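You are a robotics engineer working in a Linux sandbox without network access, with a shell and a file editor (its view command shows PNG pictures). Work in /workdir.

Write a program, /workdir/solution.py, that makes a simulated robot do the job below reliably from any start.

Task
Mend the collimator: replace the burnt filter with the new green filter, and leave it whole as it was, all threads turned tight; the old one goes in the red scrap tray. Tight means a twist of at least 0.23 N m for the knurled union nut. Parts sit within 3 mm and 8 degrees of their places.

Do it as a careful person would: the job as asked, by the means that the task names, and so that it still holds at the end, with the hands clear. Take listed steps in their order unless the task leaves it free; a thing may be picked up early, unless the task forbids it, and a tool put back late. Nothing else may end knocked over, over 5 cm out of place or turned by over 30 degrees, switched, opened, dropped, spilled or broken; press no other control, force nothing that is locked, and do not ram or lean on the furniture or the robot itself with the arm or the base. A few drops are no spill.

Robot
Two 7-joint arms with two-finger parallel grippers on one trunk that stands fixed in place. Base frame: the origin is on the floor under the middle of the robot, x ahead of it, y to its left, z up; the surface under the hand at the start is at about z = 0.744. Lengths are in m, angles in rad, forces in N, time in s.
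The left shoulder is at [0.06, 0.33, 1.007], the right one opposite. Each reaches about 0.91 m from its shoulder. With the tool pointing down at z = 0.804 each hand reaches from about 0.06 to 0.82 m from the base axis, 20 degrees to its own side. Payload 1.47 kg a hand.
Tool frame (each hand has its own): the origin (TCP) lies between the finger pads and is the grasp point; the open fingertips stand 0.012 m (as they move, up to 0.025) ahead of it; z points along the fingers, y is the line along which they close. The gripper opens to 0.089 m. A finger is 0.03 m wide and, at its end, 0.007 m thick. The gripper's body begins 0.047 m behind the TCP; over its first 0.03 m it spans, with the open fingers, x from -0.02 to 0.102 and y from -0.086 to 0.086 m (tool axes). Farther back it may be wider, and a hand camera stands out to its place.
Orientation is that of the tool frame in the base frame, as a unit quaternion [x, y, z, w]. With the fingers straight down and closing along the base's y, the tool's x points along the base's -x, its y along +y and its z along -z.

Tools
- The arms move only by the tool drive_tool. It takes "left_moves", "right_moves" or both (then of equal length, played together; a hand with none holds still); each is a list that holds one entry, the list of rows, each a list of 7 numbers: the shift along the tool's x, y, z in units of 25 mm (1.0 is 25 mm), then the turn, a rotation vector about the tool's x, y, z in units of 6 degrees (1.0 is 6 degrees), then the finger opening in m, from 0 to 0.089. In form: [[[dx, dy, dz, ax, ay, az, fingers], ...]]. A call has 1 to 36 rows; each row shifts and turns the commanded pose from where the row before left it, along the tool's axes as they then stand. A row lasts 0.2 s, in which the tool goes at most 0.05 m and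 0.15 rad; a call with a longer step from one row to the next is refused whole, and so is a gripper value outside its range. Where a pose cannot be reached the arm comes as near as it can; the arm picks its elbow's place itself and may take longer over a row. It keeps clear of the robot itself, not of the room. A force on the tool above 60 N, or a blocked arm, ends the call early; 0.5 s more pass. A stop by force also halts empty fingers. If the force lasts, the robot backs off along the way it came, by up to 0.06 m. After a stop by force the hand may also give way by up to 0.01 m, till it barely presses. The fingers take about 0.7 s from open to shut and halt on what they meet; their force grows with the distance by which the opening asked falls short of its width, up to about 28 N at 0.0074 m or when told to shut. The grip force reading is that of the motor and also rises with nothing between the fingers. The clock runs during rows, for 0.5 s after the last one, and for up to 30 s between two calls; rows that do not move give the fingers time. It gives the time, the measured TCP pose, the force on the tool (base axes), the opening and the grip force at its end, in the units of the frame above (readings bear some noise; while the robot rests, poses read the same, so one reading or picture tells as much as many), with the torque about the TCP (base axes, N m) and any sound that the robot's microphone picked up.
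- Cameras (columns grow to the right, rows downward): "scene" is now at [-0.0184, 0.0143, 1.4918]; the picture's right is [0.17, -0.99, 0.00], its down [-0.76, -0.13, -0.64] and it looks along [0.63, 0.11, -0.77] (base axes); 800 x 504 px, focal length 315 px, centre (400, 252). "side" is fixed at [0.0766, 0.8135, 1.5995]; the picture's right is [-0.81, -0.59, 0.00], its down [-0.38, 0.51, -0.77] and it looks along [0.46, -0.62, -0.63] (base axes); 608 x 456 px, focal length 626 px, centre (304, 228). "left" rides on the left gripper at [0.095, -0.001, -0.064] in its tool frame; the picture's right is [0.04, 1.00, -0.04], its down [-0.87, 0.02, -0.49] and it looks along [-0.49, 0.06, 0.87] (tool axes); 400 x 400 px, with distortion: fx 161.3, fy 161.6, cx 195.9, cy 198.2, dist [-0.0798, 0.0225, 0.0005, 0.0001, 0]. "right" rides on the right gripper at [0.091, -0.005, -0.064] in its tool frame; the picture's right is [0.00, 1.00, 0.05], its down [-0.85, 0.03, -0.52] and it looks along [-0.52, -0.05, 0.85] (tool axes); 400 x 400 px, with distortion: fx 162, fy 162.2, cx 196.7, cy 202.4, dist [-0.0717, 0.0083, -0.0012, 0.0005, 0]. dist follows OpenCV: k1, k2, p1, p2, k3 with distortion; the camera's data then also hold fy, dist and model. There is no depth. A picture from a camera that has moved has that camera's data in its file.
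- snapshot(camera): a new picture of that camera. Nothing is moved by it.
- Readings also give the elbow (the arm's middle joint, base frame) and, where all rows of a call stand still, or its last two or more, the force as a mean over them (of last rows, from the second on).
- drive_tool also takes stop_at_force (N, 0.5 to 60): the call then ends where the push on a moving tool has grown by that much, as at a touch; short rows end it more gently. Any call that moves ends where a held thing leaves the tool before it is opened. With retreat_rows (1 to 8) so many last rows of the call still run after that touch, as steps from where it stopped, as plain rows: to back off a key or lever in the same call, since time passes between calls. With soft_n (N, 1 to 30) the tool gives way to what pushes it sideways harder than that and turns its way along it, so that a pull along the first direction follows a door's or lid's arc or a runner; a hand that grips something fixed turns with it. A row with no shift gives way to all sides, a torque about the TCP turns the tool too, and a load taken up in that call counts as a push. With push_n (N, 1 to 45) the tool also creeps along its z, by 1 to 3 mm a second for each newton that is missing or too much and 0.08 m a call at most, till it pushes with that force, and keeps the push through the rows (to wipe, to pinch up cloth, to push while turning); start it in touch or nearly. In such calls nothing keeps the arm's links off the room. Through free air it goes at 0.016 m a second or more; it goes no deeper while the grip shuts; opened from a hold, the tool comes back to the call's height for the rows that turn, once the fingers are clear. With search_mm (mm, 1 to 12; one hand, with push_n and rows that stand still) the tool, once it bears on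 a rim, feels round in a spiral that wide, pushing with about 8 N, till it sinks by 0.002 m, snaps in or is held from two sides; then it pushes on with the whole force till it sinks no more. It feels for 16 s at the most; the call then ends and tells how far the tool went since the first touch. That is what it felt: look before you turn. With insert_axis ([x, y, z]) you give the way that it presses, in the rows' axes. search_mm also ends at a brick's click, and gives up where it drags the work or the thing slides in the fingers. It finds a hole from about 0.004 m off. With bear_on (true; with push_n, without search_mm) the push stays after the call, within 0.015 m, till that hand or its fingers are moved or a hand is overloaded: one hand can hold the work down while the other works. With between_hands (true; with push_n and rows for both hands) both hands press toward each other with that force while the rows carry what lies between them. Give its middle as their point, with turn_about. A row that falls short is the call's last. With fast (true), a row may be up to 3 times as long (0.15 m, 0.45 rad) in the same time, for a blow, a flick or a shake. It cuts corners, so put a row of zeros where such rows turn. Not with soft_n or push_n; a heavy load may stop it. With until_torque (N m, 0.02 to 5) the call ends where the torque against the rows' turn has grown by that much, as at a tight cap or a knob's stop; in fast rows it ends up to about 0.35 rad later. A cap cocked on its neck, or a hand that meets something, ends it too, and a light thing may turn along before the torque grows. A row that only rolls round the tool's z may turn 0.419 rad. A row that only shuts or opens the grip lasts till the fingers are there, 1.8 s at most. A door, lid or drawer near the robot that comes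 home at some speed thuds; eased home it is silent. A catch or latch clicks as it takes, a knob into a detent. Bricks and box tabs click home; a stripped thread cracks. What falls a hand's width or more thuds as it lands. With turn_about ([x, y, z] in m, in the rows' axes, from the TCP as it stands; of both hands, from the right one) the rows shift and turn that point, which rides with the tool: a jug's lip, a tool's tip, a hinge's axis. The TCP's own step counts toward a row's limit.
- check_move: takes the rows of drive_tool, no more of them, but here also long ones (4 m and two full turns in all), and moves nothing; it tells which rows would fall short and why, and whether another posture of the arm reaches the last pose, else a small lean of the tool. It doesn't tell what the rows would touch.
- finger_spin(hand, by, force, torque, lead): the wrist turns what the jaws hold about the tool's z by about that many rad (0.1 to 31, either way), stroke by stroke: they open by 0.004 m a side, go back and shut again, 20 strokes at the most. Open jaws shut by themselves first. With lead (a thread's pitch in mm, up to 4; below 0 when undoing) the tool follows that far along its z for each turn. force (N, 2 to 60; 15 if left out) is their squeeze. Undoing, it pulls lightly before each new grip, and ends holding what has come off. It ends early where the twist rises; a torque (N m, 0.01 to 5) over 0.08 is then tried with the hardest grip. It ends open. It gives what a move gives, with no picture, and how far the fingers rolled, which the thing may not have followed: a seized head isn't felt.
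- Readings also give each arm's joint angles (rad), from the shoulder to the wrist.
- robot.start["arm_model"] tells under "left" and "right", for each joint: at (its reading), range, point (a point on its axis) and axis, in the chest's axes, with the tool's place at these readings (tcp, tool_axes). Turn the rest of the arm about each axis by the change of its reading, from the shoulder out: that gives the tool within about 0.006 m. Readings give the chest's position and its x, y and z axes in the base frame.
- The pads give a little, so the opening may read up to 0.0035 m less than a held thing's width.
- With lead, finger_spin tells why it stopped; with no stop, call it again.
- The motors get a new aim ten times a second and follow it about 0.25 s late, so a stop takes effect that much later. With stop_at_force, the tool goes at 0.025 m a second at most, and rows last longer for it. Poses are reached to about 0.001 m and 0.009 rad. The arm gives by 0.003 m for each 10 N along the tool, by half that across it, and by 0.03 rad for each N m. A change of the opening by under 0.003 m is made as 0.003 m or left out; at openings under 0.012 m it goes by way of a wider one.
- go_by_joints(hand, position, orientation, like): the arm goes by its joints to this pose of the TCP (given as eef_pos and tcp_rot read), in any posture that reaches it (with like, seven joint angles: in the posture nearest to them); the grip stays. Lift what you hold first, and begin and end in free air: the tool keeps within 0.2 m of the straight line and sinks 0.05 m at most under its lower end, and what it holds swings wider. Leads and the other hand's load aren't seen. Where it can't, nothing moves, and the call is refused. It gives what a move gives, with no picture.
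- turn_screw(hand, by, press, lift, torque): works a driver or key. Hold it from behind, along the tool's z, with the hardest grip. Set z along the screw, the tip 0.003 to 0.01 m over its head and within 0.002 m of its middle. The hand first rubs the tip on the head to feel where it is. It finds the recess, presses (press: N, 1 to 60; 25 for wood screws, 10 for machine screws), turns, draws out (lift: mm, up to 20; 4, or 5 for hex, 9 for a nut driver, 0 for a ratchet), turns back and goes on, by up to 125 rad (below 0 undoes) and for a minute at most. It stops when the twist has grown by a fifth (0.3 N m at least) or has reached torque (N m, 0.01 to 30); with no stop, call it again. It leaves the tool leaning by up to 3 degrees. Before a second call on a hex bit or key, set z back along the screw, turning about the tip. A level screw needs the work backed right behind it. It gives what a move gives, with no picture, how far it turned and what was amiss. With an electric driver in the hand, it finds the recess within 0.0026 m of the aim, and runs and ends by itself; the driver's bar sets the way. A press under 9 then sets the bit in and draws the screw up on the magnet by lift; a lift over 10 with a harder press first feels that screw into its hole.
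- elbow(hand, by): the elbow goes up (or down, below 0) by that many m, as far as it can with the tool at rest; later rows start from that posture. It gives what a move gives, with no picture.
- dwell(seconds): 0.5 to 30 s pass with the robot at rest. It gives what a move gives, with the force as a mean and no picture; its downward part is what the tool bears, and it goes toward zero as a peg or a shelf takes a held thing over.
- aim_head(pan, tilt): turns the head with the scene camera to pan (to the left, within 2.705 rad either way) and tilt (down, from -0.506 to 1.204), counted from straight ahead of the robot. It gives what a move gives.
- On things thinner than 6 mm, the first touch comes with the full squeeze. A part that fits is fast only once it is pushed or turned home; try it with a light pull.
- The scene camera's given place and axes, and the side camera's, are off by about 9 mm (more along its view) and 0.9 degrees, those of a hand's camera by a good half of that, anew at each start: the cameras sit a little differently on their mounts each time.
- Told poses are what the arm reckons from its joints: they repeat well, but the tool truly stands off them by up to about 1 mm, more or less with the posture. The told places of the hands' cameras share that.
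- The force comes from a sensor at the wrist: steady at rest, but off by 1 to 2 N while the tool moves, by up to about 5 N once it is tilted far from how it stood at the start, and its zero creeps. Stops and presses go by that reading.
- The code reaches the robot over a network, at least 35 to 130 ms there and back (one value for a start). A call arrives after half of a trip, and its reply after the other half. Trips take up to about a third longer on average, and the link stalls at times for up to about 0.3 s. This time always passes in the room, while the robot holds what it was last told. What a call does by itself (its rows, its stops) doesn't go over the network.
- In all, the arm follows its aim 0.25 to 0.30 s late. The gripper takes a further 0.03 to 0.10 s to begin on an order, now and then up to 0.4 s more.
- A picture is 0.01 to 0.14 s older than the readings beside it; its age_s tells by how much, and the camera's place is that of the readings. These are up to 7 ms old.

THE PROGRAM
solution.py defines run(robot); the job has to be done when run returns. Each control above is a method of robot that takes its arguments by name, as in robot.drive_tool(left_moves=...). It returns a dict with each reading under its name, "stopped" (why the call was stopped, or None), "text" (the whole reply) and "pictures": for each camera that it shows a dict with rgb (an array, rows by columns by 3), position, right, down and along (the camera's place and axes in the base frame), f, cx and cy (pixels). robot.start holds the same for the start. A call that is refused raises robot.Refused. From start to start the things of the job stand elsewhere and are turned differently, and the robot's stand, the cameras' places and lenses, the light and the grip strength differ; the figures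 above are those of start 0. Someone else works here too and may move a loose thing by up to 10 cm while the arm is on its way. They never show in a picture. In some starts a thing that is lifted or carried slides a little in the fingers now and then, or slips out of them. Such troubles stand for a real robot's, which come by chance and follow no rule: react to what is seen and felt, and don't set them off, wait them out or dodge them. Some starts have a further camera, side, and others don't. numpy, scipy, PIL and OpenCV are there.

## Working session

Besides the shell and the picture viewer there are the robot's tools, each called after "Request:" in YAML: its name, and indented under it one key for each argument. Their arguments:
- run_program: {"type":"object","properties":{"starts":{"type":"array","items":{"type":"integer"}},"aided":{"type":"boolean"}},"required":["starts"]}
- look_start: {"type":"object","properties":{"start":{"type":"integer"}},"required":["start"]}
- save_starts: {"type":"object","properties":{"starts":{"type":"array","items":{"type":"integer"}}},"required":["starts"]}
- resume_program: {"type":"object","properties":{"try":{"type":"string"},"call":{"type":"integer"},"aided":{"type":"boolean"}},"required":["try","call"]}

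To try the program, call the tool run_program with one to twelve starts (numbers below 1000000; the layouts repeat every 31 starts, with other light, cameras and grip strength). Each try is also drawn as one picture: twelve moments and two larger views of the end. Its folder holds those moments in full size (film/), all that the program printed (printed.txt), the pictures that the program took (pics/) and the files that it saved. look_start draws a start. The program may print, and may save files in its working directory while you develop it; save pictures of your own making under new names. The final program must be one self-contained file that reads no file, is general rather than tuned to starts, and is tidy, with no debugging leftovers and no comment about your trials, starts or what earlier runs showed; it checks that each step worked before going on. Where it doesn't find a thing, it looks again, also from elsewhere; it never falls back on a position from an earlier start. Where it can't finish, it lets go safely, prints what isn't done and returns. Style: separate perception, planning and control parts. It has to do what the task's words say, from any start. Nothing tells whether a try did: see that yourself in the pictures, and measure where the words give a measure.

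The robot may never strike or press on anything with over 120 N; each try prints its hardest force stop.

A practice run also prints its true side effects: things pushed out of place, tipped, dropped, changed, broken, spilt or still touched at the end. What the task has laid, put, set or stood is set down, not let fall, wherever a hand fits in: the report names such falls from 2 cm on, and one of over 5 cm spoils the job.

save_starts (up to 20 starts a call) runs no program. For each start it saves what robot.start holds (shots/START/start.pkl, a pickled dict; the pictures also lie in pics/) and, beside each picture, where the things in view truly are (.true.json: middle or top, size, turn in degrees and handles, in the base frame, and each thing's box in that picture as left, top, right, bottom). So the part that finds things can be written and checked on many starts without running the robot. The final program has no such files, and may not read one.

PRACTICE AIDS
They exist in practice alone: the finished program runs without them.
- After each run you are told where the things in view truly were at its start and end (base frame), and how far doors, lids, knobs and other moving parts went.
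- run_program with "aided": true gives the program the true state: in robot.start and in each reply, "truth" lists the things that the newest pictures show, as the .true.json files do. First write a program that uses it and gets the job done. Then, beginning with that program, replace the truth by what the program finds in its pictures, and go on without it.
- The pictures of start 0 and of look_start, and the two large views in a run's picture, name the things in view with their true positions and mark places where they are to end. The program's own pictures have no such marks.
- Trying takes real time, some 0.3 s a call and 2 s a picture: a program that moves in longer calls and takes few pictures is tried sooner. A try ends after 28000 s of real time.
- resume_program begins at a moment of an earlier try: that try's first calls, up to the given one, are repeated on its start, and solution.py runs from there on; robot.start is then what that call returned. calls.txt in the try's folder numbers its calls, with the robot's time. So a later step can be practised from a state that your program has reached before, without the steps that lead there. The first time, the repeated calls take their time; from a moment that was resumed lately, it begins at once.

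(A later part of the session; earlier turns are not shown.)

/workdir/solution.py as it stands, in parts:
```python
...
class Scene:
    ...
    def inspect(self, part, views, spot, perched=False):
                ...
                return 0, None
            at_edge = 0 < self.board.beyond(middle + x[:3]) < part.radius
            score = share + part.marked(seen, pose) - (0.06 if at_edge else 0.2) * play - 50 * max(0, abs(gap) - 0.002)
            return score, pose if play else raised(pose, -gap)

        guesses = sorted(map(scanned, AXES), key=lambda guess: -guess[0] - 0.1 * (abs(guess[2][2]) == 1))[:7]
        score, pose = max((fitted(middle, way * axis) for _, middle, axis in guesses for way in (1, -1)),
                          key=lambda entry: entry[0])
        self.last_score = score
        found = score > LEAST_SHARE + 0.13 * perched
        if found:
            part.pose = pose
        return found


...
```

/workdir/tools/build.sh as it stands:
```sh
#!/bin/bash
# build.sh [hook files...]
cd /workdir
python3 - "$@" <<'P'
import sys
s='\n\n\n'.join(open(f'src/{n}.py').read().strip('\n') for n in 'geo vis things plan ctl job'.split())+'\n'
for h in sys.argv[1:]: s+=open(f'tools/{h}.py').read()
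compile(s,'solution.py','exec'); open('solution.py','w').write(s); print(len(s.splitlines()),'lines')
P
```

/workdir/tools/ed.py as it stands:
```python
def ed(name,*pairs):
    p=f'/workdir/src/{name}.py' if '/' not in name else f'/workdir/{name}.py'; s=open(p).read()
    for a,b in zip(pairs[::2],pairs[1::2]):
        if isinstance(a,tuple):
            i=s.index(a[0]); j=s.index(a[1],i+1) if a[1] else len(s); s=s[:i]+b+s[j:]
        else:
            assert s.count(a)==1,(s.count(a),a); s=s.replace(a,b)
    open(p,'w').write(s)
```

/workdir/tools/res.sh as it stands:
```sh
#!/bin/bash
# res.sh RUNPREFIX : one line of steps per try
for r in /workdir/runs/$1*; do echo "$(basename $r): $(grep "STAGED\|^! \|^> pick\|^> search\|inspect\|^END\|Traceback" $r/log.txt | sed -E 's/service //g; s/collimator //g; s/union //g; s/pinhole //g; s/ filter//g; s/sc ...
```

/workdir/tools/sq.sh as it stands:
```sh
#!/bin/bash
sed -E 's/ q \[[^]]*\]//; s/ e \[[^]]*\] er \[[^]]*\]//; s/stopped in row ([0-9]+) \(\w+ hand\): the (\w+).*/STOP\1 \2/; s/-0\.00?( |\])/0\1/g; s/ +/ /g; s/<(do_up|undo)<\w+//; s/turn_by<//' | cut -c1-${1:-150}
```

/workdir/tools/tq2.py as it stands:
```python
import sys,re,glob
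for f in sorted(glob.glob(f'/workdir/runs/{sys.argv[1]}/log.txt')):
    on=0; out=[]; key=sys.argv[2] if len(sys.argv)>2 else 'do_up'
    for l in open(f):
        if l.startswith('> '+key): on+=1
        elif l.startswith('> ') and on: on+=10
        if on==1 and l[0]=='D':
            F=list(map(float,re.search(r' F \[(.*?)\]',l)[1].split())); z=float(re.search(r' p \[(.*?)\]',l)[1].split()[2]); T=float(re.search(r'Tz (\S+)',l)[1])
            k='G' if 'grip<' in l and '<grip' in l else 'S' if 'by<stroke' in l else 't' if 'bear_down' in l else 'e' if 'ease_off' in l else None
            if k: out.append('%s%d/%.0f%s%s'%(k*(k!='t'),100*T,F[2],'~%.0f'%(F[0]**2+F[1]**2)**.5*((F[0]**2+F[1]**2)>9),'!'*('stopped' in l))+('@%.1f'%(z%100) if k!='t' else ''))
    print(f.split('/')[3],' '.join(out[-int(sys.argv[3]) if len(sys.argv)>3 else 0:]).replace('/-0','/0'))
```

Request:
run_program:
  starts: [161,157,182,184,179,185,156,168,160,158,169,163]
  aided: true

```text
start 161: the program ran to its end; ended at 431 s after 255 calls; force stops 0; side effects: none; picture: runs/026_start161/film.png
truly, at the start (base frame, m): collimator service stand middle [0.651, 0.048, 0.768], turned -111.0 degrees; green filter middle [0.614, 0.208, 0.764], turned -34.0 degrees; brass collimator tube middle [0.651, 0.048, 0.839], turned -111.0 degrees; knurled union nut middle [0.651, 0.048, 0.803], turned -111.0 degrees; red scrap tray top [0.639, -0.137, 0.752], turned 54.0 degrees; conical flask middle [0.499, -0.351, 0.821], turned 102.0 degrees; crystallising dish middle [0.497, -0.012, 0.763], turned -64.0 degrees; red scrap tray middle [0.639, -0.137, 0.763], turned -126.0 degrees; bench cleaner spray middle [0.528, 0.428, 0.883], turned 99.0 degrees; service board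 middle [0.67, 0.215, 0.752], turned -103.0 degrees
truly, at the end (base frame, m): collimator service stand middle [0.651, 0.048, 0.768], turned -111.0 degrees; green filter middle [0.651, 0.048, 0.792], turned -30.0 degrees; blue pinhole disc middle [0.651, 0.048, 0.804], turned -111.0 degrees; brass collimator tube middle [0.651, 0.049, 0.839], turned -111.0 degrees; knurled union nut middle [0.651, 0.048, 0.803], turned 38.0 degrees; burnt filter middle [0.636, -0.134, 0.76], turned -125.0 degrees; red scrap tray top [0.64, -0.138, 0.752], turned 54.0 degrees; bench cleaner spray middle [0.528, 0.428, 0.883], turned 99.0 degrees; conical flask middle [0.499, -0.351, 0.821], turned 102.0 degrees; lint-free cloth middle [0.712, -0.503, 0.859], its own corners [[0.807, -0.568, 0.859], [0.777, -0.413, 0.86], [0.622, -0.44, 0.861], [0.652, -0.594, 0.859]], 100% lying open; long-stemmed green ball middle [0.651, 0.481, 0.804], turned 90.0 degrees
Trying again: the union nut is caught.

start 157: the program ran to its end; ended at 480 s after 270 calls; force stops 0; side effects: none; picture: runs/026_start157/film.png
truly, at the start (base frame, m): collimator service stand middle [0.691, 0.054, 0.754], turned -91.0 degrees; green filter middle [0.546, 0.199, 0.749], turned -9.0 degrees; brass collimator tube middle [0.691, 0.054, 0.827], turned -91.0 degrees; knurled union nut middle [0.691, 0.054, 0.789], turned -91.0 degrees; red scrap tray top [0.652, -0.162, 0.738], turned 63.0 degrees; solvent bottle middle [0.495, 0.468, 0.839], turned 123.0 degrees; service board middle [0.603, 0.226, 0.738], turned -97.0 degrees; crystallising dish middle [0.473, -0.04, 0.748], turned -128.0 degrees; red scrap tray middle [0.652, -0.162, 0.747], turned -117.0 degrees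; lint-free cloth middle [0.698, -0.479, 0.845], its own corners [[0.795, -0.539, 0.845], [0.759, -0.386, 0.846], [0.605, -0.42, 0.847], [0.642, -0.573, 0.846]], 100% lying open
truly, at the end (base frame, m): collimator service stand middle [0.69, 0.055, 0.754], turned -91.0 degrees; green filter middle [0.69, 0.056, 0.779], turned -103.0 degrees; blue pinhole disc middle [0.69, 0.056, 0.791], turned 97.0 degrees; brass collimator tube middle [0.69, 0.056, 0.827], turned -95.0 degrees; knurled union nut middle [0.69, 0.055, 0.789], turned -95.0 degrees; burnt filter middle [0.65, -0.158, 0.746], turned -124.0 degrees; red scrap tray top [0.653, -0.162, 0.738], turned 63.0 degrees; solvent bottle middle [0.495, 0.468, 0.839], turned 123.0 degrees; lint-free cloth middle [0.698, -0.479, 0.845], its own corners [[0.795, -0.539, 0.845], [0.759, -0.386, 0.846], [0.605, -0.42, 0.847], [0.642, -0.573, 0.846]], 100% lying open

start 182: the program ran to its end; ended at 518 s after 301 calls; force stops 0; side effects: none; picture: runs/026_start182/film.png
truly, at the start (base frame, m): collimator service stand middle [0.705, 0.019, 0.751], turned -65.0 degrees; green filter middle [0.647, 0.168, 0.747], turned 103.0 degrees; brass collimator tube middle [0.705, 0.019, 0.823], turned -65.0 degrees; knurled union nut middle [0.705, 0.019, 0.786], turned -65.0 degrees; red scrap tray top [0.664, -0.218, 0.735], turned 99.0 degrees; bench cleaner spray middle [0.46, -0.404, 0.866], turned -16.0 degrees; lab beaker middle [0.433, 0.38, 0.779], turned 12.0 degrees; crystallising dish middle [0.455, -0.109, 0.747], turned -105.0 degrees; service board middle [0.607, 0.178, 0.735], turned -88.0 degrees; long-stemmed green ball middle [0.562, -0.06, 0.784], turned 20.0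 degrees; red scrap tray middle [0.664, -0.218, 0.745], turned -81.0 degrees
truly, at the end (base frame, m): collimator service stand middle [0.704, 0.02, 0.751], turned -66.0 degrees; green filter middle [0.704, 0.02, 0.776], turned 58.0 degrees; blue pinhole disc middle [0.704, 0.02, 0.788], turned -67.0 degrees; brass collimator tube middle [0.704, 0.02, 0.823], turned -67.0 degrees; knurled union nut middle [0.704, 0.02, 0.786], turned -127.0 degrees; burnt filter middle [0.662, -0.216, 0.743], turned -152.0 degrees; red scrap tray top [0.664, -0.218, 0.735], turned 99.0 degrees; bench cleaner spray middle [0.46, -0.404, 0.866], turned -16.0 degrees; lab beaker middle [0.433, 0.38, 0.779], turned 12.0 degrees

start 184: the program ran to its end; ended at 472 s after 266 calls; force stops 0; side effects: none; picture: runs/026_start184/film.png
truly, at the start (base frame, m): collimator service stand middle [0.56, 0.018, 0.767], turned -99.0 degrees; green filter middle [0.617, 0.159, 0.763], turned -106.0 degrees; brass collimator tube middle [0.56, 0.018, 0.836], turned -99.0 degrees; knurled union nut middle [0.56, 0.018, 0.8], turned -99.0 degrees; red scrap tray top [0.625, -0.19, 0.752], turned 101.0 degrees; reagent jar middle [0.425, -0.372, 0.799], turned 86.0 degrees; red scrap tray middle [0.625, -0.19, 0.762], turned -79.0 degrees; crystallising dish middle [0.386, -0.028, 0.762], turned -52.0 degrees; service board middle [0.573, 0.192, 0.751], turned -83.0 degrees; lint-free cloth middle [0.627, -0.509, 0.858], its own corners [[0.721, -0.575, 0.858], [0.693, -0.42, 0.859], [0.538, -0.445, 0.86], [0.565, -0.599, 0.859]], 100% lying open; long-stemmed green ball middle [0.474, 0.422, 0.799], turned -64.0 degrees
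truly, at the end (base frame, m): collimator service stand middle [0.561, 0.019, 0.767], turned -102.0 degrees; green filter middle [0.562, 0.019, 0.79], turned -131.0 degrees; blue pinhole disc middle [0.562, 0.018, 0.802], turned -102.0 degrees; brass collimator tube middle [0.562, 0.018, 0.836], turned -102.0 degrees; knurled union nut middle [0.561, 0.019, 0.8], turned -94.0 degrees; burnt filter middle [0.626, -0.191, 0.759], turned -137.0 degrees; red scrap tray top [0.625, -0.19, 0.752], turned 101.0 degrees; reagent jar middle [0.425, -0.372, 0.799], turned 86.0 degrees; long-stemmed green ball middle [0.474, 0.422, 0.799], turned -64.0 degrees; lint-free cloth middle [0.627, -0.509, 0.858], its own corners [[0.721, -0.575, 0.858], [0.693, -0.42, 0.859], [0.538, -0.445, 0.86], [0.565, -0.599, 0.859]], 100% lying open

start 179: the program ran to its end; ended at 471 s after 265 calls; force stops 0; side effects: none; picture: runs/026_start179/film.png
truly, at the start (base frame, m): collimator service stand middle [0.622, -0.045, 0.763], turned -135.0 degrees; green filter middle [0.641, 0.133, 0.758], turned 96.0 degrees; brass collimator tube middle [0.622, -0.045, 0.832], turned -135.0 degrees; knurled union nut middle [0.622, -0.045, 0.797], turned -135.0 degrees; red scrap tray top [0.589, -0.22, 0.748], turned 115.0 degrees; alumina grit tub middle [0.382, -0.477, 0.833], turned 14.0 degrees; crystallising dish middle [0.396, -0.068, 0.76], turned -124.0 degrees; red scrap tray middle [0.589, -0.22, 0.758], turned -65.0 degrees; service board middle [0.631, 0.145, 0.747], turned -98.0 degrees; conical flask middle [0.55, 0.412, 0.816], turned -111.0 degrees
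truly, at the end (base frame, m): collimator service stand middle [0.619, -0.047, 0.763], turned -136.0 degrees; green filter middle [0.62, -0.047, 0.786], turned 80.0 degrees; blue pinhole disc middle [0.62, -0.047, 0.798], turned -137.0 degrees; brass collimator tube middle [0.619, -0.047, 0.832], turned -136.0 degrees; knurled union nut middle [0.619, -0.047, 0.797], turned -88.0 degrees; burnt filter middle [0.592, -0.22, 0.755], turned -150.0 degrees; red scrap tray top [0.59, -0.22, 0.748], turned 115.0 degrees; alumina grit tub middle [0.382, -0.477, 0.833], turned 14.0 degrees; conical flask middle [0.55, 0.412, 0.816], turned -111.0 degrees; lint-free cloth middle [0.664, -0.552, 0.854], its own corners [[0.761, -0.612, 0.854], [0.725, -0.459, 0.855], [0.571, -0.493, 0.856], [0.607, -0.646, 0.855]], 100% lying open

start 185: the program ran to its end; ended at 417 s after 251 calls; force stops 0; side effects: none; picture: runs/026_start185/film.png
truly, at the start (base frame, m): collimator service stand middle [0.592, 0.026, 0.757], turned -65.0 degrees; green filter middle [0.614, 0.178, 0.753], turned 52.0 degrees; brass collimator tube middle [0.592, 0.026, 0.827], turned -65.0 degrees; knurled union nut middle [0.592, 0.026, 0.791], turned -65.0 degrees; red scrap tray top [0.565, -0.144, 0.741], turned 107.0 degrees; crystallising dish middle [0.44, -0.066, 0.753], turned -115.0 degrees; red scrap tray middle [0.565, -0.144, 0.751], turned -73.0 degrees; service board middle [0.554, 0.183, 0.741], turned -74.0 degrees; lint-free cloth middle [0.652, -0.506, 0.848], its own corners [[0.75, -0.566, 0.848], [0.712, -0.413, 0.849], [0.559, -0.448, 0.85], [0.597, -0.6, 0.849]], 100% lying open
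truly, at the end (base frame, m): collimator service stand middle [0.592, 0.027, 0.757], turned -65.0 degrees; green filter middle [0.592, 0.027, 0.781], turned 89.0 degrees; blue pinhole disc middle [0.592, 0.026, 0.793], turned 38.0 degrees; brass collimator tube middle [0.592, 0.026, 0.827], turned -62.0 degrees; knurled union nut middle [0.592, 0.027, 0.791], turned -175.0 degrees; burnt filter middle [0.564, -0.145, 0.749], turned -113.0 degrees; red scrap tray top [0.565, -0.145, 0.741], turned 107.0 degrees; lint-free cloth middle [0.652, -0.506, 0.848], its own corners [[0.75, -0.566, 0.848], [0.712, -0.413, 0.849], [0.559, -0.448, 0.85], [0.597, -0.6, 0.849]], 100% lying open

start 156: the program ran to its end; ended at 435 s after 245 calls; force stops 0; side effects: none; picture: runs/026_start156/film.png
truly, at the start (base frame, m): collimator service stand middle [0.621, -0.035, 0.75], turned -85.0 degrees; green filter middle [0.657, 0.172, 0.746], turned 171.0 degrees; brass collimator tube middle [0.621, -0.035, 0.821], turned -85.0 degrees; knurled union nut middle [0.621, -0.035, 0.785], turned -85.0 degrees; red scrap tray top [0.596, -0.192, 0.735], turned 85.0 degrees; conical flask middle [0.429, -0.403, 0.803], turned 92.0 degrees; lint-free cloth middle [0.675, -0.52, 0.842], its own corners [[0.774, -0.579, 0.842], [0.734, -0.426, 0.843], [0.581, -0.463, 0.844], [0.621, -0.616, 0.842]], 100% lying open; red scrap tray middle [0.596, -0.192, 0.746], turned -95.0 degrees; service board middle [0.595, 0.205, 0.735], turned -90.0 degrees; crystallising dish middle [0.413, -0.069, 0.747], turned -127.0 degrees; sponge middle [0.869, -0.511, 0.857]
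truly, at the end (base frame, m): collimator service stand middle [0.619, -0.037, 0.75], turned -85.0 degrees; green filter middle [0.619, -0.037, 0.774], turned -173.0 degrees; blue pinhole disc middle [0.619, -0.037, 0.786], turned -82.0 degrees; brass collimator tube middle [0.62, -0.037, 0.821], turned 137.0 degrees; knurled union nut middle [0.619, -0.037, 0.785], turned -41.0 degrees; burnt filter middle [0.584, -0.188, 0.743], turned -62.0 degrees; red scrap tray top [0.596, -0.192, 0.735], turned 85.0 degrees; conical flask middle [0.429, -0.403, 0.803], turned 92.0 degrees; lint-free cloth middle [0.675, -0.52, 0.842], its own corners [[0.774, -0.579, 0.842], [0.734, -0.426, 0.843], [0.581, -0.463, 0.844], [0.621, -0.616, 0.842]], 100% lying open

start 168: the program ran to its end; ended at 458 s after 279 calls; force stops 0; side effects: none; picture: runs/026_start168/film.png
truly, at the start (base frame, m): collimator service stand middle [0.678, -0.042, 0.768], turned -53.0 degrees; green filter middle [0.676, 0.12, 0.764], turned -58.0 degrees; brass collimator tube middle [0.678, -0.042, 0.835], turned -53.0 degrees; knurled union nut middle [0.678, -0.042, 0.801], turned -53.0 degrees; red scrap tray top [0.584, -0.159, 0.753], turned 81.0 degrees; crystallising dish middle [0.46, -0.11, 0.765], turned -132.0 degrees; long-stemmed green ball middle [0.467, -0.313, 0.804], turned -80.0 degrees; red scrap tray middle [0.584, -0.159, 0.762], turned -99.0 degrees; service board middle [0.642, 0.137, 0.753], turned -93.0 degrees
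truly, at the end (base frame, m): collimator service stand middle [0.677, -0.042, 0.768], turned -53.0 degrees; green filter middle [0.677, -0.042, 0.791], turned -165.0 degrees; blue pinhole disc middle [0.677, -0.042, 0.802], turned 13.0 degrees; brass collimator tube middle [0.676, -0.042, 0.835], turned 165.0 degrees; knurled union nut middle [0.677, -0.042, 0.801], turned 17.0 degrees; burnt filter middle [0.581, -0.16, 0.76], turned 4.0 degrees; red scrap tray top [0.584, -0.159, 0.753], turned 81.0 degrees; long-stemmed green ball middle [0.467, -0.313, 0.804], turned -80.0 degrees; lint-free cloth middle [0.63, -0.549, 0.86], its own corners [[0.72, -0.62, 0.86], [0.701, -0.464, 0.861], [0.545, -0.48, 0.862], [0.564, -0.636, 0.86]], 100% lying open

start 160: the program ran to its end; ended at 542 s after 311 calls; force stops 0; side effects: none; picture: runs/026_start160/film.png
truly, at the start (base frame, m): collimator service stand middle [0.701, -0.071, 0.761], turned -103.0 degrees; green filter middle [0.724, 0.031, 0.753], turned 3.0 degrees; brass collimator tube middle [0.701, -0.071, 0.828], turned -103.0 degrees; knurled union nut middle [0.701, -0.071, 0.794], turned -103.0 degrees; red scrap tray top [0.637, -0.266, 0.746], turned 130.0 degrees; solvent bottle middle [0.446, -0.452, 0.847], turned 55.0 degrees; red scrap tray middle [0.637, -0.266, 0.756], turned -50.0 degrees; lint-free cloth middle [0.654, -0.589, 0.853], its own corners [[0.745, -0.659, 0.853], [0.724, -0.503, 0.854], [0.568, -0.521, 0.855], [0.589, -0.677, 0.854]], 100% lying open; crystallising dish middle [0.528, -0.078, 0.758], turned -125.0 degrees; service board middle [0.688, 0.114, 0.746], turned -91.0 degrees
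truly, at the end (base frame, m): collimator service stand middle [0.699, -0.071, 0.761], turned -113.0 degrees; green filter middle [0.699, -0.071, 0.784], turned -125.0 degrees; blue pinhole disc middle [0.699, -0.071, 0.795], turned -114.0 degrees; brass collimator tube middle [0.7, -0.071, 0.828], turned -114.0 degrees; knurled union nut middle [0.699, -0.071, 0.794], turned -80.0 degrees; burnt filter middle [0.639, -0.265, 0.753], turned -170.0 degrees; red scrap tray top [0.637, -0.266, 0.746], turned 130.0 degrees; solvent bottle middle [0.446, -0.452, 0.847], turned 55.0 degrees; lint-free cloth middle [0.654, -0.589, 0.853], its own corners [[0.745, -0.659, 0.853], [0.724, -0.503, 0.854], [0.568, -0.521, 0.855], [0.589, -0.677, 0.854]], 100% lying open

start 158: the program ran to its end; ended at 527 s after 312 calls; force stops 0; side effects: none; picture: runs/026_start158/film.png
truly, at the start (base frame, m): collimator service stand middle [0.674, 0.009, 0.762], turned -76.0 degrees; green filter middle [0.631, 0.156, 0.757], turned -62.0 degrees; brass collimator tube middle [0.674, 0.009, 0.834], turned -76.0 degrees; knurled union nut middle [0.674, 0.009, 0.797], turned -76.0 degrees; red scrap tray top [0.701, -0.156, 0.746], turned 129.0 degrees; crystallising dish middle [0.474, -0.05, 0.758], turned -127.0 degrees; red scrap tray middle [0.701, -0.156, 0.757], turned -51.0 degrees; solvent bottle middle [0.528, 0.418, 0.847], turned -24.0 degrees; service board middle [0.652, 0.17, 0.746], turned -86.0 degrees
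truly, at the end (base frame, m): collimator service stand middle [0.674, 0.009, 0.762], turned -76.0 degrees; green filter middle [0.674, 0.009, 0.786], turned -141.0 degrees; blue pinhole disc middle [0.674, 0.009, 0.799], turned -42.0 degrees; brass collimator tube middle [0.674, 0.009, 0.834], turned -76.0 degrees; knurled union nut middle [0.674, 0.009, 0.797], turned 122.0 degrees; burnt filter middle [0.702, -0.16, 0.754], turned -159.0 degrees; red scrap tray top [0.701, -0.156, 0.746], turned 129.0 degrees; solvent bottle middle [0.528, 0.418, 0.847], turned -24.0 degrees

start 169: the program ran to its end; ended at 486 s after 278 calls; force stops 0; side effects: none; picture: runs/026_start169/film.png
truly, at the start (base frame, m): collimator service stand middle [0.674, -0.05, 0.757], turned -107.0 degrees; green filter middle [0.604, 0.177, 0.752], turned 42.0 degrees; brass collimator tube middle [0.674, -0.05, 0.832], turned -107.0 degrees; knurled union nut middle [0.674, -0.05, 0.793], turned -107.0 degrees; red scrap tray top [0.636, -0.2, 0.74], turned 86.0 degrees; crystallising dish middle [0.519, -0.06, 0.75], turned -79.0 degrees; lab bottle middle [0.592, 0.344, 0.807], turned 77.0 degrees; red scrap tray middle [0.636, -0.2, 0.749], turned -94.0 degrees; service board middle [0.658, 0.135, 0.74], turned -103.0 degrees
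truly, at the end (base frame, m): collimator service stand middle [0.674, -0.05, 0.757], turned -107.0 degrees; green filter middle [0.675, -0.05, 0.782], turned -11.0 degrees; blue pinhole disc middle [0.675, -0.05, 0.795], turned -108.0 degrees; brass collimator tube middle [0.675, -0.05, 0.832], turned -92.0 degrees; knurled union nut middle [0.674, -0.05, 0.793], turned 3.0 degrees; burnt filter middle [0.637, -0.199, 0.748], turned -102.0 degrees; red scrap tray top [0.636, -0.2, 0.74], turned 86.0 degrees; lab bottle middle [0.592, 0.344, 0.807], turned 77.0 degrees; lint-free cloth middle [0.653, -0.592, 0.847], its own corners [[0.741, -0.664, 0.847], [0.725, -0.508, 0.848], [0.569, -0.522, 0.849], [0.585, -0.678, 0.847]], 100% lying open

start 163: the program ran to its end; ended at 449 s after 266 calls; force stops 0; side effects: none; picture: runs/026_start163/film.png
truly, at the start (base frame, m): collimator service stand middle [0.648, -0.056, 0.761], turned -67.0 degrees; green filter middle [0.54, 0.112, 0.757], turned -100.0 degrees; brass collimator tube middle [0.648, -0.056, 0.829], turned -67.0 degrees; knurled union nut middle [0.648, -0.056, 0.795], turned -89.0 degrees; red scrap tray top [0.628, -0.211, 0.746], turned 105.0 degrees; service board middle [0.599, 0.122, 0.746], turned -68.0 degrees; crystallising dish middle [0.463, -0.054, 0.757], turned -104.0 degrees; red scrap tray middle [0.628, -0.211, 0.755], turned -75.0 degrees
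truly, at the end (base frame, m): collimator service stand middle [0.646, -0.057, 0.761], turned -67.0 degrees; green filter middle [0.646, -0.057, 0.784], turned -50.0 degrees; brass collimator tube middle [0.646, -0.057, 0.829], turned -66.0 degrees; knurled union nut middle [0.646, -0.057, 0.794], turned -161.0 degrees; burnt filter middle [0.628, -0.21, 0.753], turned -129.0 degrees; red scrap tray top [0.628, -0.211, 0.746], turned 105.0 degrees
Trying again: the union nut slipped out.
```

```bash
cd /workdir
tools/res.sh 026 200; grep -B9 -A12 "^! pick" runs/026_start161/log.txt | tools/sq.sh 140 | head -24; python3 tools/tq2.py '026*' do_up 5 | cut -c1-160; python3 tools/t_wrist.py '026*' | grep dist
```

```text
026_start156: ?green [.03 0/0] nut>b tube>b disc>b burnt>t green>s disc>s tube>s nut>s 765
026_start157: ?green [.03 0/0] nut>b tube>b disc>b burnt>t green>s disc>s ?nut [.73 0/0] disc>s tube>s nut>s 845
026_start158: ?green [.02 0/0] nut>b tube>b disc>b burnt>t green>s ?nut [.84 0/0] green>s disc>s tube>s ?nut [.82 0/0] tube>s nut>s 915
026_start160: ?green [.06 36/38] nut>b tube>b disc>b burnt>t green>s ?green [.08 0/0] green>s disc>s tube>s nut>s 938
026_start161: ?green [.99 0/0] nut>b !(nut is caught')) ?nut [.80 0/0] tube>b disc>b burnt>t green>s disc>s tube>s nut>s 776
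026_start163: ?green [.05 0/0] nut>b !(nut slipped out')) nut>b tube>b disc>b burnt>t green>s disc>s tube>s nut>s 780
026_start168: ?green [.05 0/0] nut>b tube>b disc>b burnt>t green>s ?green [.08 0/0] green>s disc>s tube>s nut>s 791
026_start169: ?green [.07 0/0] nut>b tube>b disc>b burnt>t green>s disc>s tube>s nut>s 847
026_start179: ?green [.05 0/0] nut>b tube>b disc>b burnt>t green>s disc>s tube>s nut>s 844
026_start182: ?green [.99 0/0] nut>b tube>b disc>b burnt>t green>s disc>s tube>s nut>s 910
026_start184: ?green [.02 0/0] nut>b tube>b disc>b burnt>t green>s disc>s tube>s nut>s 1124
026_start185: ?green [.87 0/0] nut>b tube>b disc>b burnt>t green>s disc>s tube>s nut>s 728
D80 t146 l stroke n11 p [652. 47.8 836.9] roll -1.15 tilt 0.00 F [-0.4 0.3 -0.8] Tz 0.01 w 44.5 
D81 t149 l stroke n11 p [652.1 47.7 837.1] roll 0.05 tilt 0 F [-0.6 0.4 -0.7] Tz 0.01 w 44.5 
D82 t152 l stroke n11 p [651.9 47.6 837.4] roll 1.26 tilt 0.00 F [-0.4 0.2 -0.5] Tz 0.02 w 44.1 
D83 t155 l stroke n11 p [651.8 47.9 837.1] roll 2.46 tilt -0.01 F [-0.5 0.5 -0.6] Tz 0.02 w 44.1 
D84 t156 l feel<lifts_off n6 p [652.2 47.5 843.8] roll 2.46 tilt -0.01 F [ 0.2 -0.2 -2.6] Tz 0.02 w 44.1 
V16 call85 lift<unscrew
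 S follow union nut False share 0.39 moved [0. 0. 0.] err [ 1.1 -0.5 8.8] lean 0/0
D86 t158 l feel<lift<unscrew n18 p [652.3 47.4 843.9] roll 2.46 tilt -0.01 F [ 0.2 -0.1 -1.2] Tz 0.02 w 44.1 STOP3 force
D87 t159 l feel<lift<unscrew n18 p [652. 48.1 842.8] roll 2.46 tilt 0 F [ 0.7 0.6 -3.1] Tz 0.01 w 43.5 STOP3 force
! pick: Mishap('the union nut is caught')
> back_off 
D88 t163 l feel<back_off n18 p [651.8 47.5 930.6] roll 2.48 tilt -0.01 F [-0.6 0.6 -1.6] Tz 0.01 w 43.5 
> deliver union nut / service board / service stand
D89 t167 l go<travel<bring_over<back_off n15 p [710.3 158.2 850. ] roll 1.42 tilt 0 F [-0.6 -0.1 -1.5] Tz 0.02 w 43.5 
V17 call90 bring_over<back_off
 S track service board True share 0.99 moved [ 0.3 -0.4 0. ] err [ 0.6 -0.5 0.5] yaw -103.0
D91 t169 l feel<touch_down<set_down<back_off n9 p [709.7 158.5 817.3] roll 1.42 tilt 0 F [-0.5 0. -1.2] Tz 0.02 w 43.5 
D92 t171 l feel<touch_down<set_down<back_off n19 p [709.9 158.4 815.8] roll 1.42 tilt 0 F [-0.4 0.4 -0.3] Tz 0.02 w 43.5 STOP5 force
D93 t172 l feel<touch_down<set_down<back_off n17 p [709.9 158.3 815.8] roll 1.42 tilt 0 F [-0.1 0.4 -0.4] Tz 0.02 w 43.5 STOP4 force
D94 t173 l jaws<release<set_down<back_off n1 p [709.9 158.4 815.7] roll 1.42 tilt 0 F [-0.6 0.3 -0.5] Tz 0.03 w 61.2 
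D95 t174 l go<set_down<back_off n3 p [709.8 158.8 856.1] roll 1.42 tilt 0 F [-0.5 0.5 -0.8] Tz 0.02 w 61.2 
> take_stock 
026_start156 14/2 15/2 36/2 e32/0@11.3 e26/0@11.3
026_start157 e39/7~6@18.0 e38/5@18.0 e38/1~4@18.0 e35/1@18.0 e35/2@18.0
026_start158 e71/1@25.5 e74/0@25.5 e66/0@25.5 e72/0@25.5 e67/0@25.5
026_start160 e9/3@21.4 e8/1~3@21.4 e11/1@21.4 e6/0@21.3 e7/0@21.3
026_start161 32/3 23/2 19/2 e16/1@30.8 e14/0@30.8
026_start163 e47/10@23.0 e28/4~6@23.0 e30/2~4@23.0 e28/1@23.0 e27/0@23.0
026_start168 e43/0~3@30.5 e41/2@30.4 e42/0@30.5 e40/0@30.4 e35/0@30.5
026_start169 e52/7~6@22.6 e55/5~4@22.6 e50/3~4@22.6 e49/1~4@22.6 e46/2@22.6
026_start179 e52/3~4@24.1 e48/2@24.1 e48/0~4@24.1 e46/2@24.1 e43/1@24.1
026_start182 e50/1~4@15.4 e48/2@15.4 e47/0~3@15.4 e45/0@15.4 e47/0@15.4
026_start184 e35/1@25.2 e33/0~3@25.2 e31/-1@25.2 e32/-1@25.2 e28/-1@25.2
026_start185 e30/2~5@21.1 e28/2~3@21.1 e28/0~4@21.1 e28/0@21.1 e30/0@21.1
026_start161 bench cleaner spray dist 0.127 dz -0.030 jaws<release<set_down
```

```bash
cd /workdir; cat > tools/tight.sh <<'E'
#!/bin/bash
for r in /workdir/runs/$1*; do echo "$(basename $r): $(grep "bear_down<tighten" $r/log.txt | sed -E 's/.* F \[ *\S+ +\S+ +([-0-9]+)\.[0-9 ]*\] Tz 0?(\S+).*/\2/' | tail -${2:-28} | paste -sd' ')"; done
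E
chmod +x tools/tight.sh; tools/tight.sh 026; sed -n '/^> undo/,/^D80 /p' runs/026_start161/log.txt | grep -v ease_off | tools/sq.sh 120 | sed -E 's/nudge<bear_down<//; s/ tilt \S+//' 
```

```text
026_start156: .17 .18 .17 .13 .19 .19 .33 .34 .38 .39 .38 .36 .32 .28 .17 .14 .15 .36
026_start157: .18 .19 .22 .20 .20 .22 .23 .24 .24 .24 .40
026_start158: .19 .19 .20 .23 .23 .24 .22 .23 .77
026_start160: .13 .15 .12 .14 .17 .19 .20 .18 .18 .12 .14 .19 .25 .31 .32 .32 .32 .30 .32
026_start161: .20 .22 .21 .15 .26 .27 .27 .27 .27 .21 .38 .37 .30 .27 .32 .23 .19
026_start163: .13 .15 .16 .18 .21 .21 .24 .27 .29 .29 .27 .28 .36 .34 .47
026_start168: .12 .13 .13 .12 .12 .33 .34 .37 .52
026_start169: .18 .17 .22 .24 .25 .27 .30 .32 .34 .38 .40 .39 .38 .58
026_start179: .13 .14 .15 .14 .19 .15 .20 .20 .20 .20 .35 .55
026_start182: .17 .19 .16 .17 .21 .20 .20 .39 .67
026_start184: .18 .21 .23 .19 .25 .26 .26 .27 .26 .27 .35 .30 .30 .31 .43
026_start185: .13 .14 .17 .18 .20 .22 .22 .23 .24 .24 .40
> undo 
D41 t75 l regrip n4 p [652. 47.7 832.3] roll -2.33 F [-0.2 0.1 -0.6] Tz 0.02 w 61.9 
D42 t77 l jaws<grip<regrip n1 p [651.8 47.9 831.9] roll -2.33 F [ 0. 0.3 -0.8] Tz 0.01 w 44.5 
D43 t77 l loosen n1 p [651.8 47.9 831.9] roll -2.33 F [-2.9 2.1 5.3] Tz 0.02 w 44.5 
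D44 t78 l loosen n1 p [651.8 47.9 831.9] roll -2.33 F [-5.2 3.5 9.6] Tz 0.00 w 44.5 
D45 t79 l loosen n1 p [651.7 47.9 831.8] roll -2.32 F [-5.1 3.2 14.3] Tz 0.00 w 44.5 
D46 t80 l loosen n1 p [651.5 47.8 831.7] roll -2.32 F [-2. 1.6 15.4] Tz -0.02 w 44.5 
D47 t81 l loosen n1 p [651.4 48.3 829. ] roll -2.25 F [ 0.4 0.3 12.6] Tz -0.16 w 44.5 
D48 t82 l loosen n1 p [650.7 47.7 828.2] roll -2.17 F [ 1.5 -1.3 7.3] Tz -0.15 w 44.1 
D49 t82 l loosen n1 p [650.2 47.3 827.9] roll -2.10 F [ 0.6 -0.7 3.7] Tz -0.25 w 43.5 
D50 t83 l loosen n1 p [650.2 47.2 827.9] roll -2.03 F [ 1.6 -2.2 2.2] Tz -0.25 w 43.5 
D51 t84 l loosen n1 p [650.3 47.1 828. ] roll -1.95 F [ 0. -1.1 1.1] Tz -0.20 w 43.5 
D52 t85 l loosen n1 p [650.4 46.9 828. ] roll -1.87 F [ 0.1 -2.4 1.3] Tz -0.15 w 43.5 
D53 t86 l loosen n1 p [650.5 46.8 828. ] roll -1.80 F [-0.1 -0.9 0.6] Tz -0.11 w 43.5 
D54 t87 l loosen n1 p [650.6 46.8 828. ] roll -1.73 F [ 0.3 -1.2 0.1] Tz -0.06 w 43.5 
D55 t87 l loosen n1 p [650.5 46.6 828.3] roll -1.65 F [-1.7 0.6 -0.5] Tz -0.02 w 43.5 
D56 t90 l stroke n9 p [652.4 46.4 828.5] roll -0.61 F [ 1.7 -0.9 -0.9] Tz 0.03 w 43.5 
D57 t92 l stroke n9 p [653.3 47.6 828.7] roll 0.43 F [ 2.6 -2.9 -0.6] Tz -0.02 w 43.5 
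D58 t95 l stroke n9 p [652.6 49.4 828.9] roll 1.46 F [ 3. -1.7 -0.7] Tz -0.01 w 43.5 
D59 t97 l stroke n9 p [650.9 49.3 829.2] roll 2.48 F [-0.8 -1.2 -0.2] Tz 0.01 w 43.5 
D60 t99 l feel<lifts_off n6 p [650.9 49.3 829.2] roll 2.48 F [-0.7 -0.8 -0.4] Tz 0.04 w 43.5 STOP6 force
D61 t100 l jaws<release<regrip n1 p [651. 49.3 829.2] roll 2.48 F [-0.5 0.1 -0.4] Tz 0.01 w 57.2 
D62 t104 l regrip n14 p [651.4 48.2 834.3] roll -2.33 F [-0.3 0.6 -0.4] Tz 0.02 w 57.2 
D63 t105 l jaws<grip<regrip n1 p [651.2 47.8 834.1] roll -2.33 F [-0.5 0.4 -0.6] Tz 0.02 w 44.5 
D64 t108 l stroke n11 p [651.6 47.5 834.4] roll -1.13 F [-0.5 0.3 -0.7] Tz 0.02 w 44.5 
D65 t111 l stroke n11 p [651.9 47.8 834.8] roll 0.08 F [-0.6 0.1 -0.5] Tz 0.04 w 44.5 
D66 t114 l stroke n11 p [652. 48.4 834.9] roll 1.28 F [-1. 3.1 0. ] Tz -0.02 w 44.5 
D67 t116 l stroke n11 p [651.5 48.4 835.3] roll 2.48 F [ 2.9 0.8 -1. ] Tz -0.03 w 44.5 
D68 t118 l feel<lifts_off n6 p [651.5 48.3 835.3] roll 2.49 F [ 1. 0.9 -0.3] Tz 0.04 w 44.5 STOP5 force
D69 t119 l jaws<release<regrip n1 p [650.4 48.2 835.3] roll 2.49 F [-0.5 0.8 -0.6] Tz 0.02 w 58.7 
D70 t122 l regrip n14 p [651.2 47.7 834.4] roll -2.33 F [-0.6 0.4 -0.3] Tz 0.00 w 58.7 
D71 t124 l jaws<grip<regrip n1 p [651.1 47.6 834.4] roll -2.33 F [-0.4 0.4 -0.3] Tz 0.01 w 44.1 
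D72 t127 l stroke n11 p [651.6 47.1 835.1] roll -1.13 F [-0.1 0.6 -0.9] Tz 0.01 w 44.1 
D73 t130 l stroke n11 p [652.6 47.5 835.1] roll 0.07 F [-1. 1.2 -0.7] Tz 0.02 w 44.1 
D74 t133 l stroke n11 p [652.6 48.8 835.8] roll 1.26 F [-0.8 0.3 -0.5] Tz -0.01 w 44.1 
D75 t136 l stroke n11 p [651. 48.9 835.9] roll 2.46 F [-1.1 0.6 -0.4] Tz 0.01 w 44.1 
D76 t137 l feel<lifts_off n6 p [651. 48.9 835.9] roll 2.46 F [-1. 0.6 -1.1] Tz 0.05 w 44.1 STOP4 force
D77 t138 l jaws<release<regrip n1 p [651.1 48.9 836. ] roll 2.46 F [-0.5 0.6 -0.5] Tz 0.01 w 58.3 
D78 t141 l regrip n13 p [652.2 47.6 835.2] roll -2.34 F [-0.5 0.4 -0.5] Tz 0.02 w 58.3 
D79 t143 l jaws<grip<regrip n1 p [652. 47.9 836. ] roll -2.35 F [-0.3 0.7 -0.4] Tz 0.02 w 44.5 
D80 t146 l stroke n11 p [652. 47.8 836.9] roll -1.15 F [-0.4 0.3 -0.8] Tz 0.01 w 44.5 
```

```bash
cd /workdir; cp -r src tmp/src_026; PYTHONPATH=tools python3 - <<'E'
from ed import ed
ed('things','        self.last_score = score\n','')
s=open('tools/build.sh').read()
s=s.replace("for h in sys.argv[1:]:","if sys.argv[1:]: s=s.replace('        found = score > LEAST','        self.last_score = score\\n        found = score > LEAST')\nfor h in sys.argv[1:]:")
open('tools/build.sh','w').write(s)
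E
tools/build.sh; python3 -m pyflakes solution.py 2>&1 | head; python3 - <<'E'
import re,collections
s=open('/workdir/solution.py').read(); c=collections.Counter(re.findall(r'[A-Za-z_]\w*',s))
print([n for n in re.findall(r'def (\w+)',s)+re.findall(r'\b[A-Z][A-Z_]{2,}\b',s)+re.findall(r'self\.(\w+) =',s) if c[n]<2])
E
for f in geo vis things plan ctl job; do awk -v f=$f 'length>120{print f":"FNR":"length": "$0}' src/$f.py; done
```

```text
1833 lines
python3.13: No module named pyflakes
['run', 'INTER_LINEAR', 'MORPH_OPEN', 'MORPH_CLOSE']
things:15:122:         fitting = (np.abs((hue - self.hue + 180) % 360 - 180) <= self.span) & (least <= saturation) & (saturation <= most)
things:29:121: # Nominal shapes in mm: convex pieces, the width between the jaws, the height at which they pinch, how far the fingertips
things:105:124:         """How much darker the wall is along its row of holes than as far from its other end, in views with their covers."""
things:364:127:             x, share = fit(lambda x: [body for view, cover in seen for body in part.bodies(view, Pose(p + x, R), tint, cover)],
things:366:122:             return share * any(part.shows(view, Pose(p + x, R), cover) for view, cover in seen) - 4 * drop, Pose(p + x, R)
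things:420:121:         """Places where views differ most from earlier ones (each with the outlines of its parts) from the same poses."""
plan:72:125:     return clearance(Pose(np.zeros(3), np.eye(3)), part.gap(held), points[points[:, 1] > part.gap(held) / 2 + 0.001]) > 0.001
plan:162:122:                 bite = min(tip_ahead(part.gap(held)) - ahead + 0.003 * (lean_of(part.pose) < 0.7), 0.03 - 2 * abs(beside))
plan:181:124:         """How to draw a part toward free room with the shut fingertips on its top, if it is too hemmed in to be grasped."""
plan:232:125:             leans = [(tilt, abs(wrap(tilt - angle))) for tilt in (np.clip(angle, *RIGHTING_TILTS[[0, -1]]), *RIGHTING_TILTS)]
plan:265:122:                         options.append(Transfer(cost + self.placing(arm, part, held, stop, spots).cost, arm, grasp, stop))
job:42:121:         """Turns the nut round the axis on which the jaws have centred, following its thread; tells if it was stopped."""
job:71:122:         """Turns the nut in steps, pressing so that the stand stays put, but less as the pads slide; yields the twists."""
job:123:123:         """Turns on in small steps, to the nut's stop or till something gives; tells false if the nut still runs freely."""
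job:438:123:         """Sets a ring or the tube into its seat, feeling round for it if it lands on the rim, which may drag the stand."""
job:545:122:         steps = {"put the burnt filter in the tray": scene.old in scene.loose and scene.tray.beyond(scene.old.middle) < 0,
```

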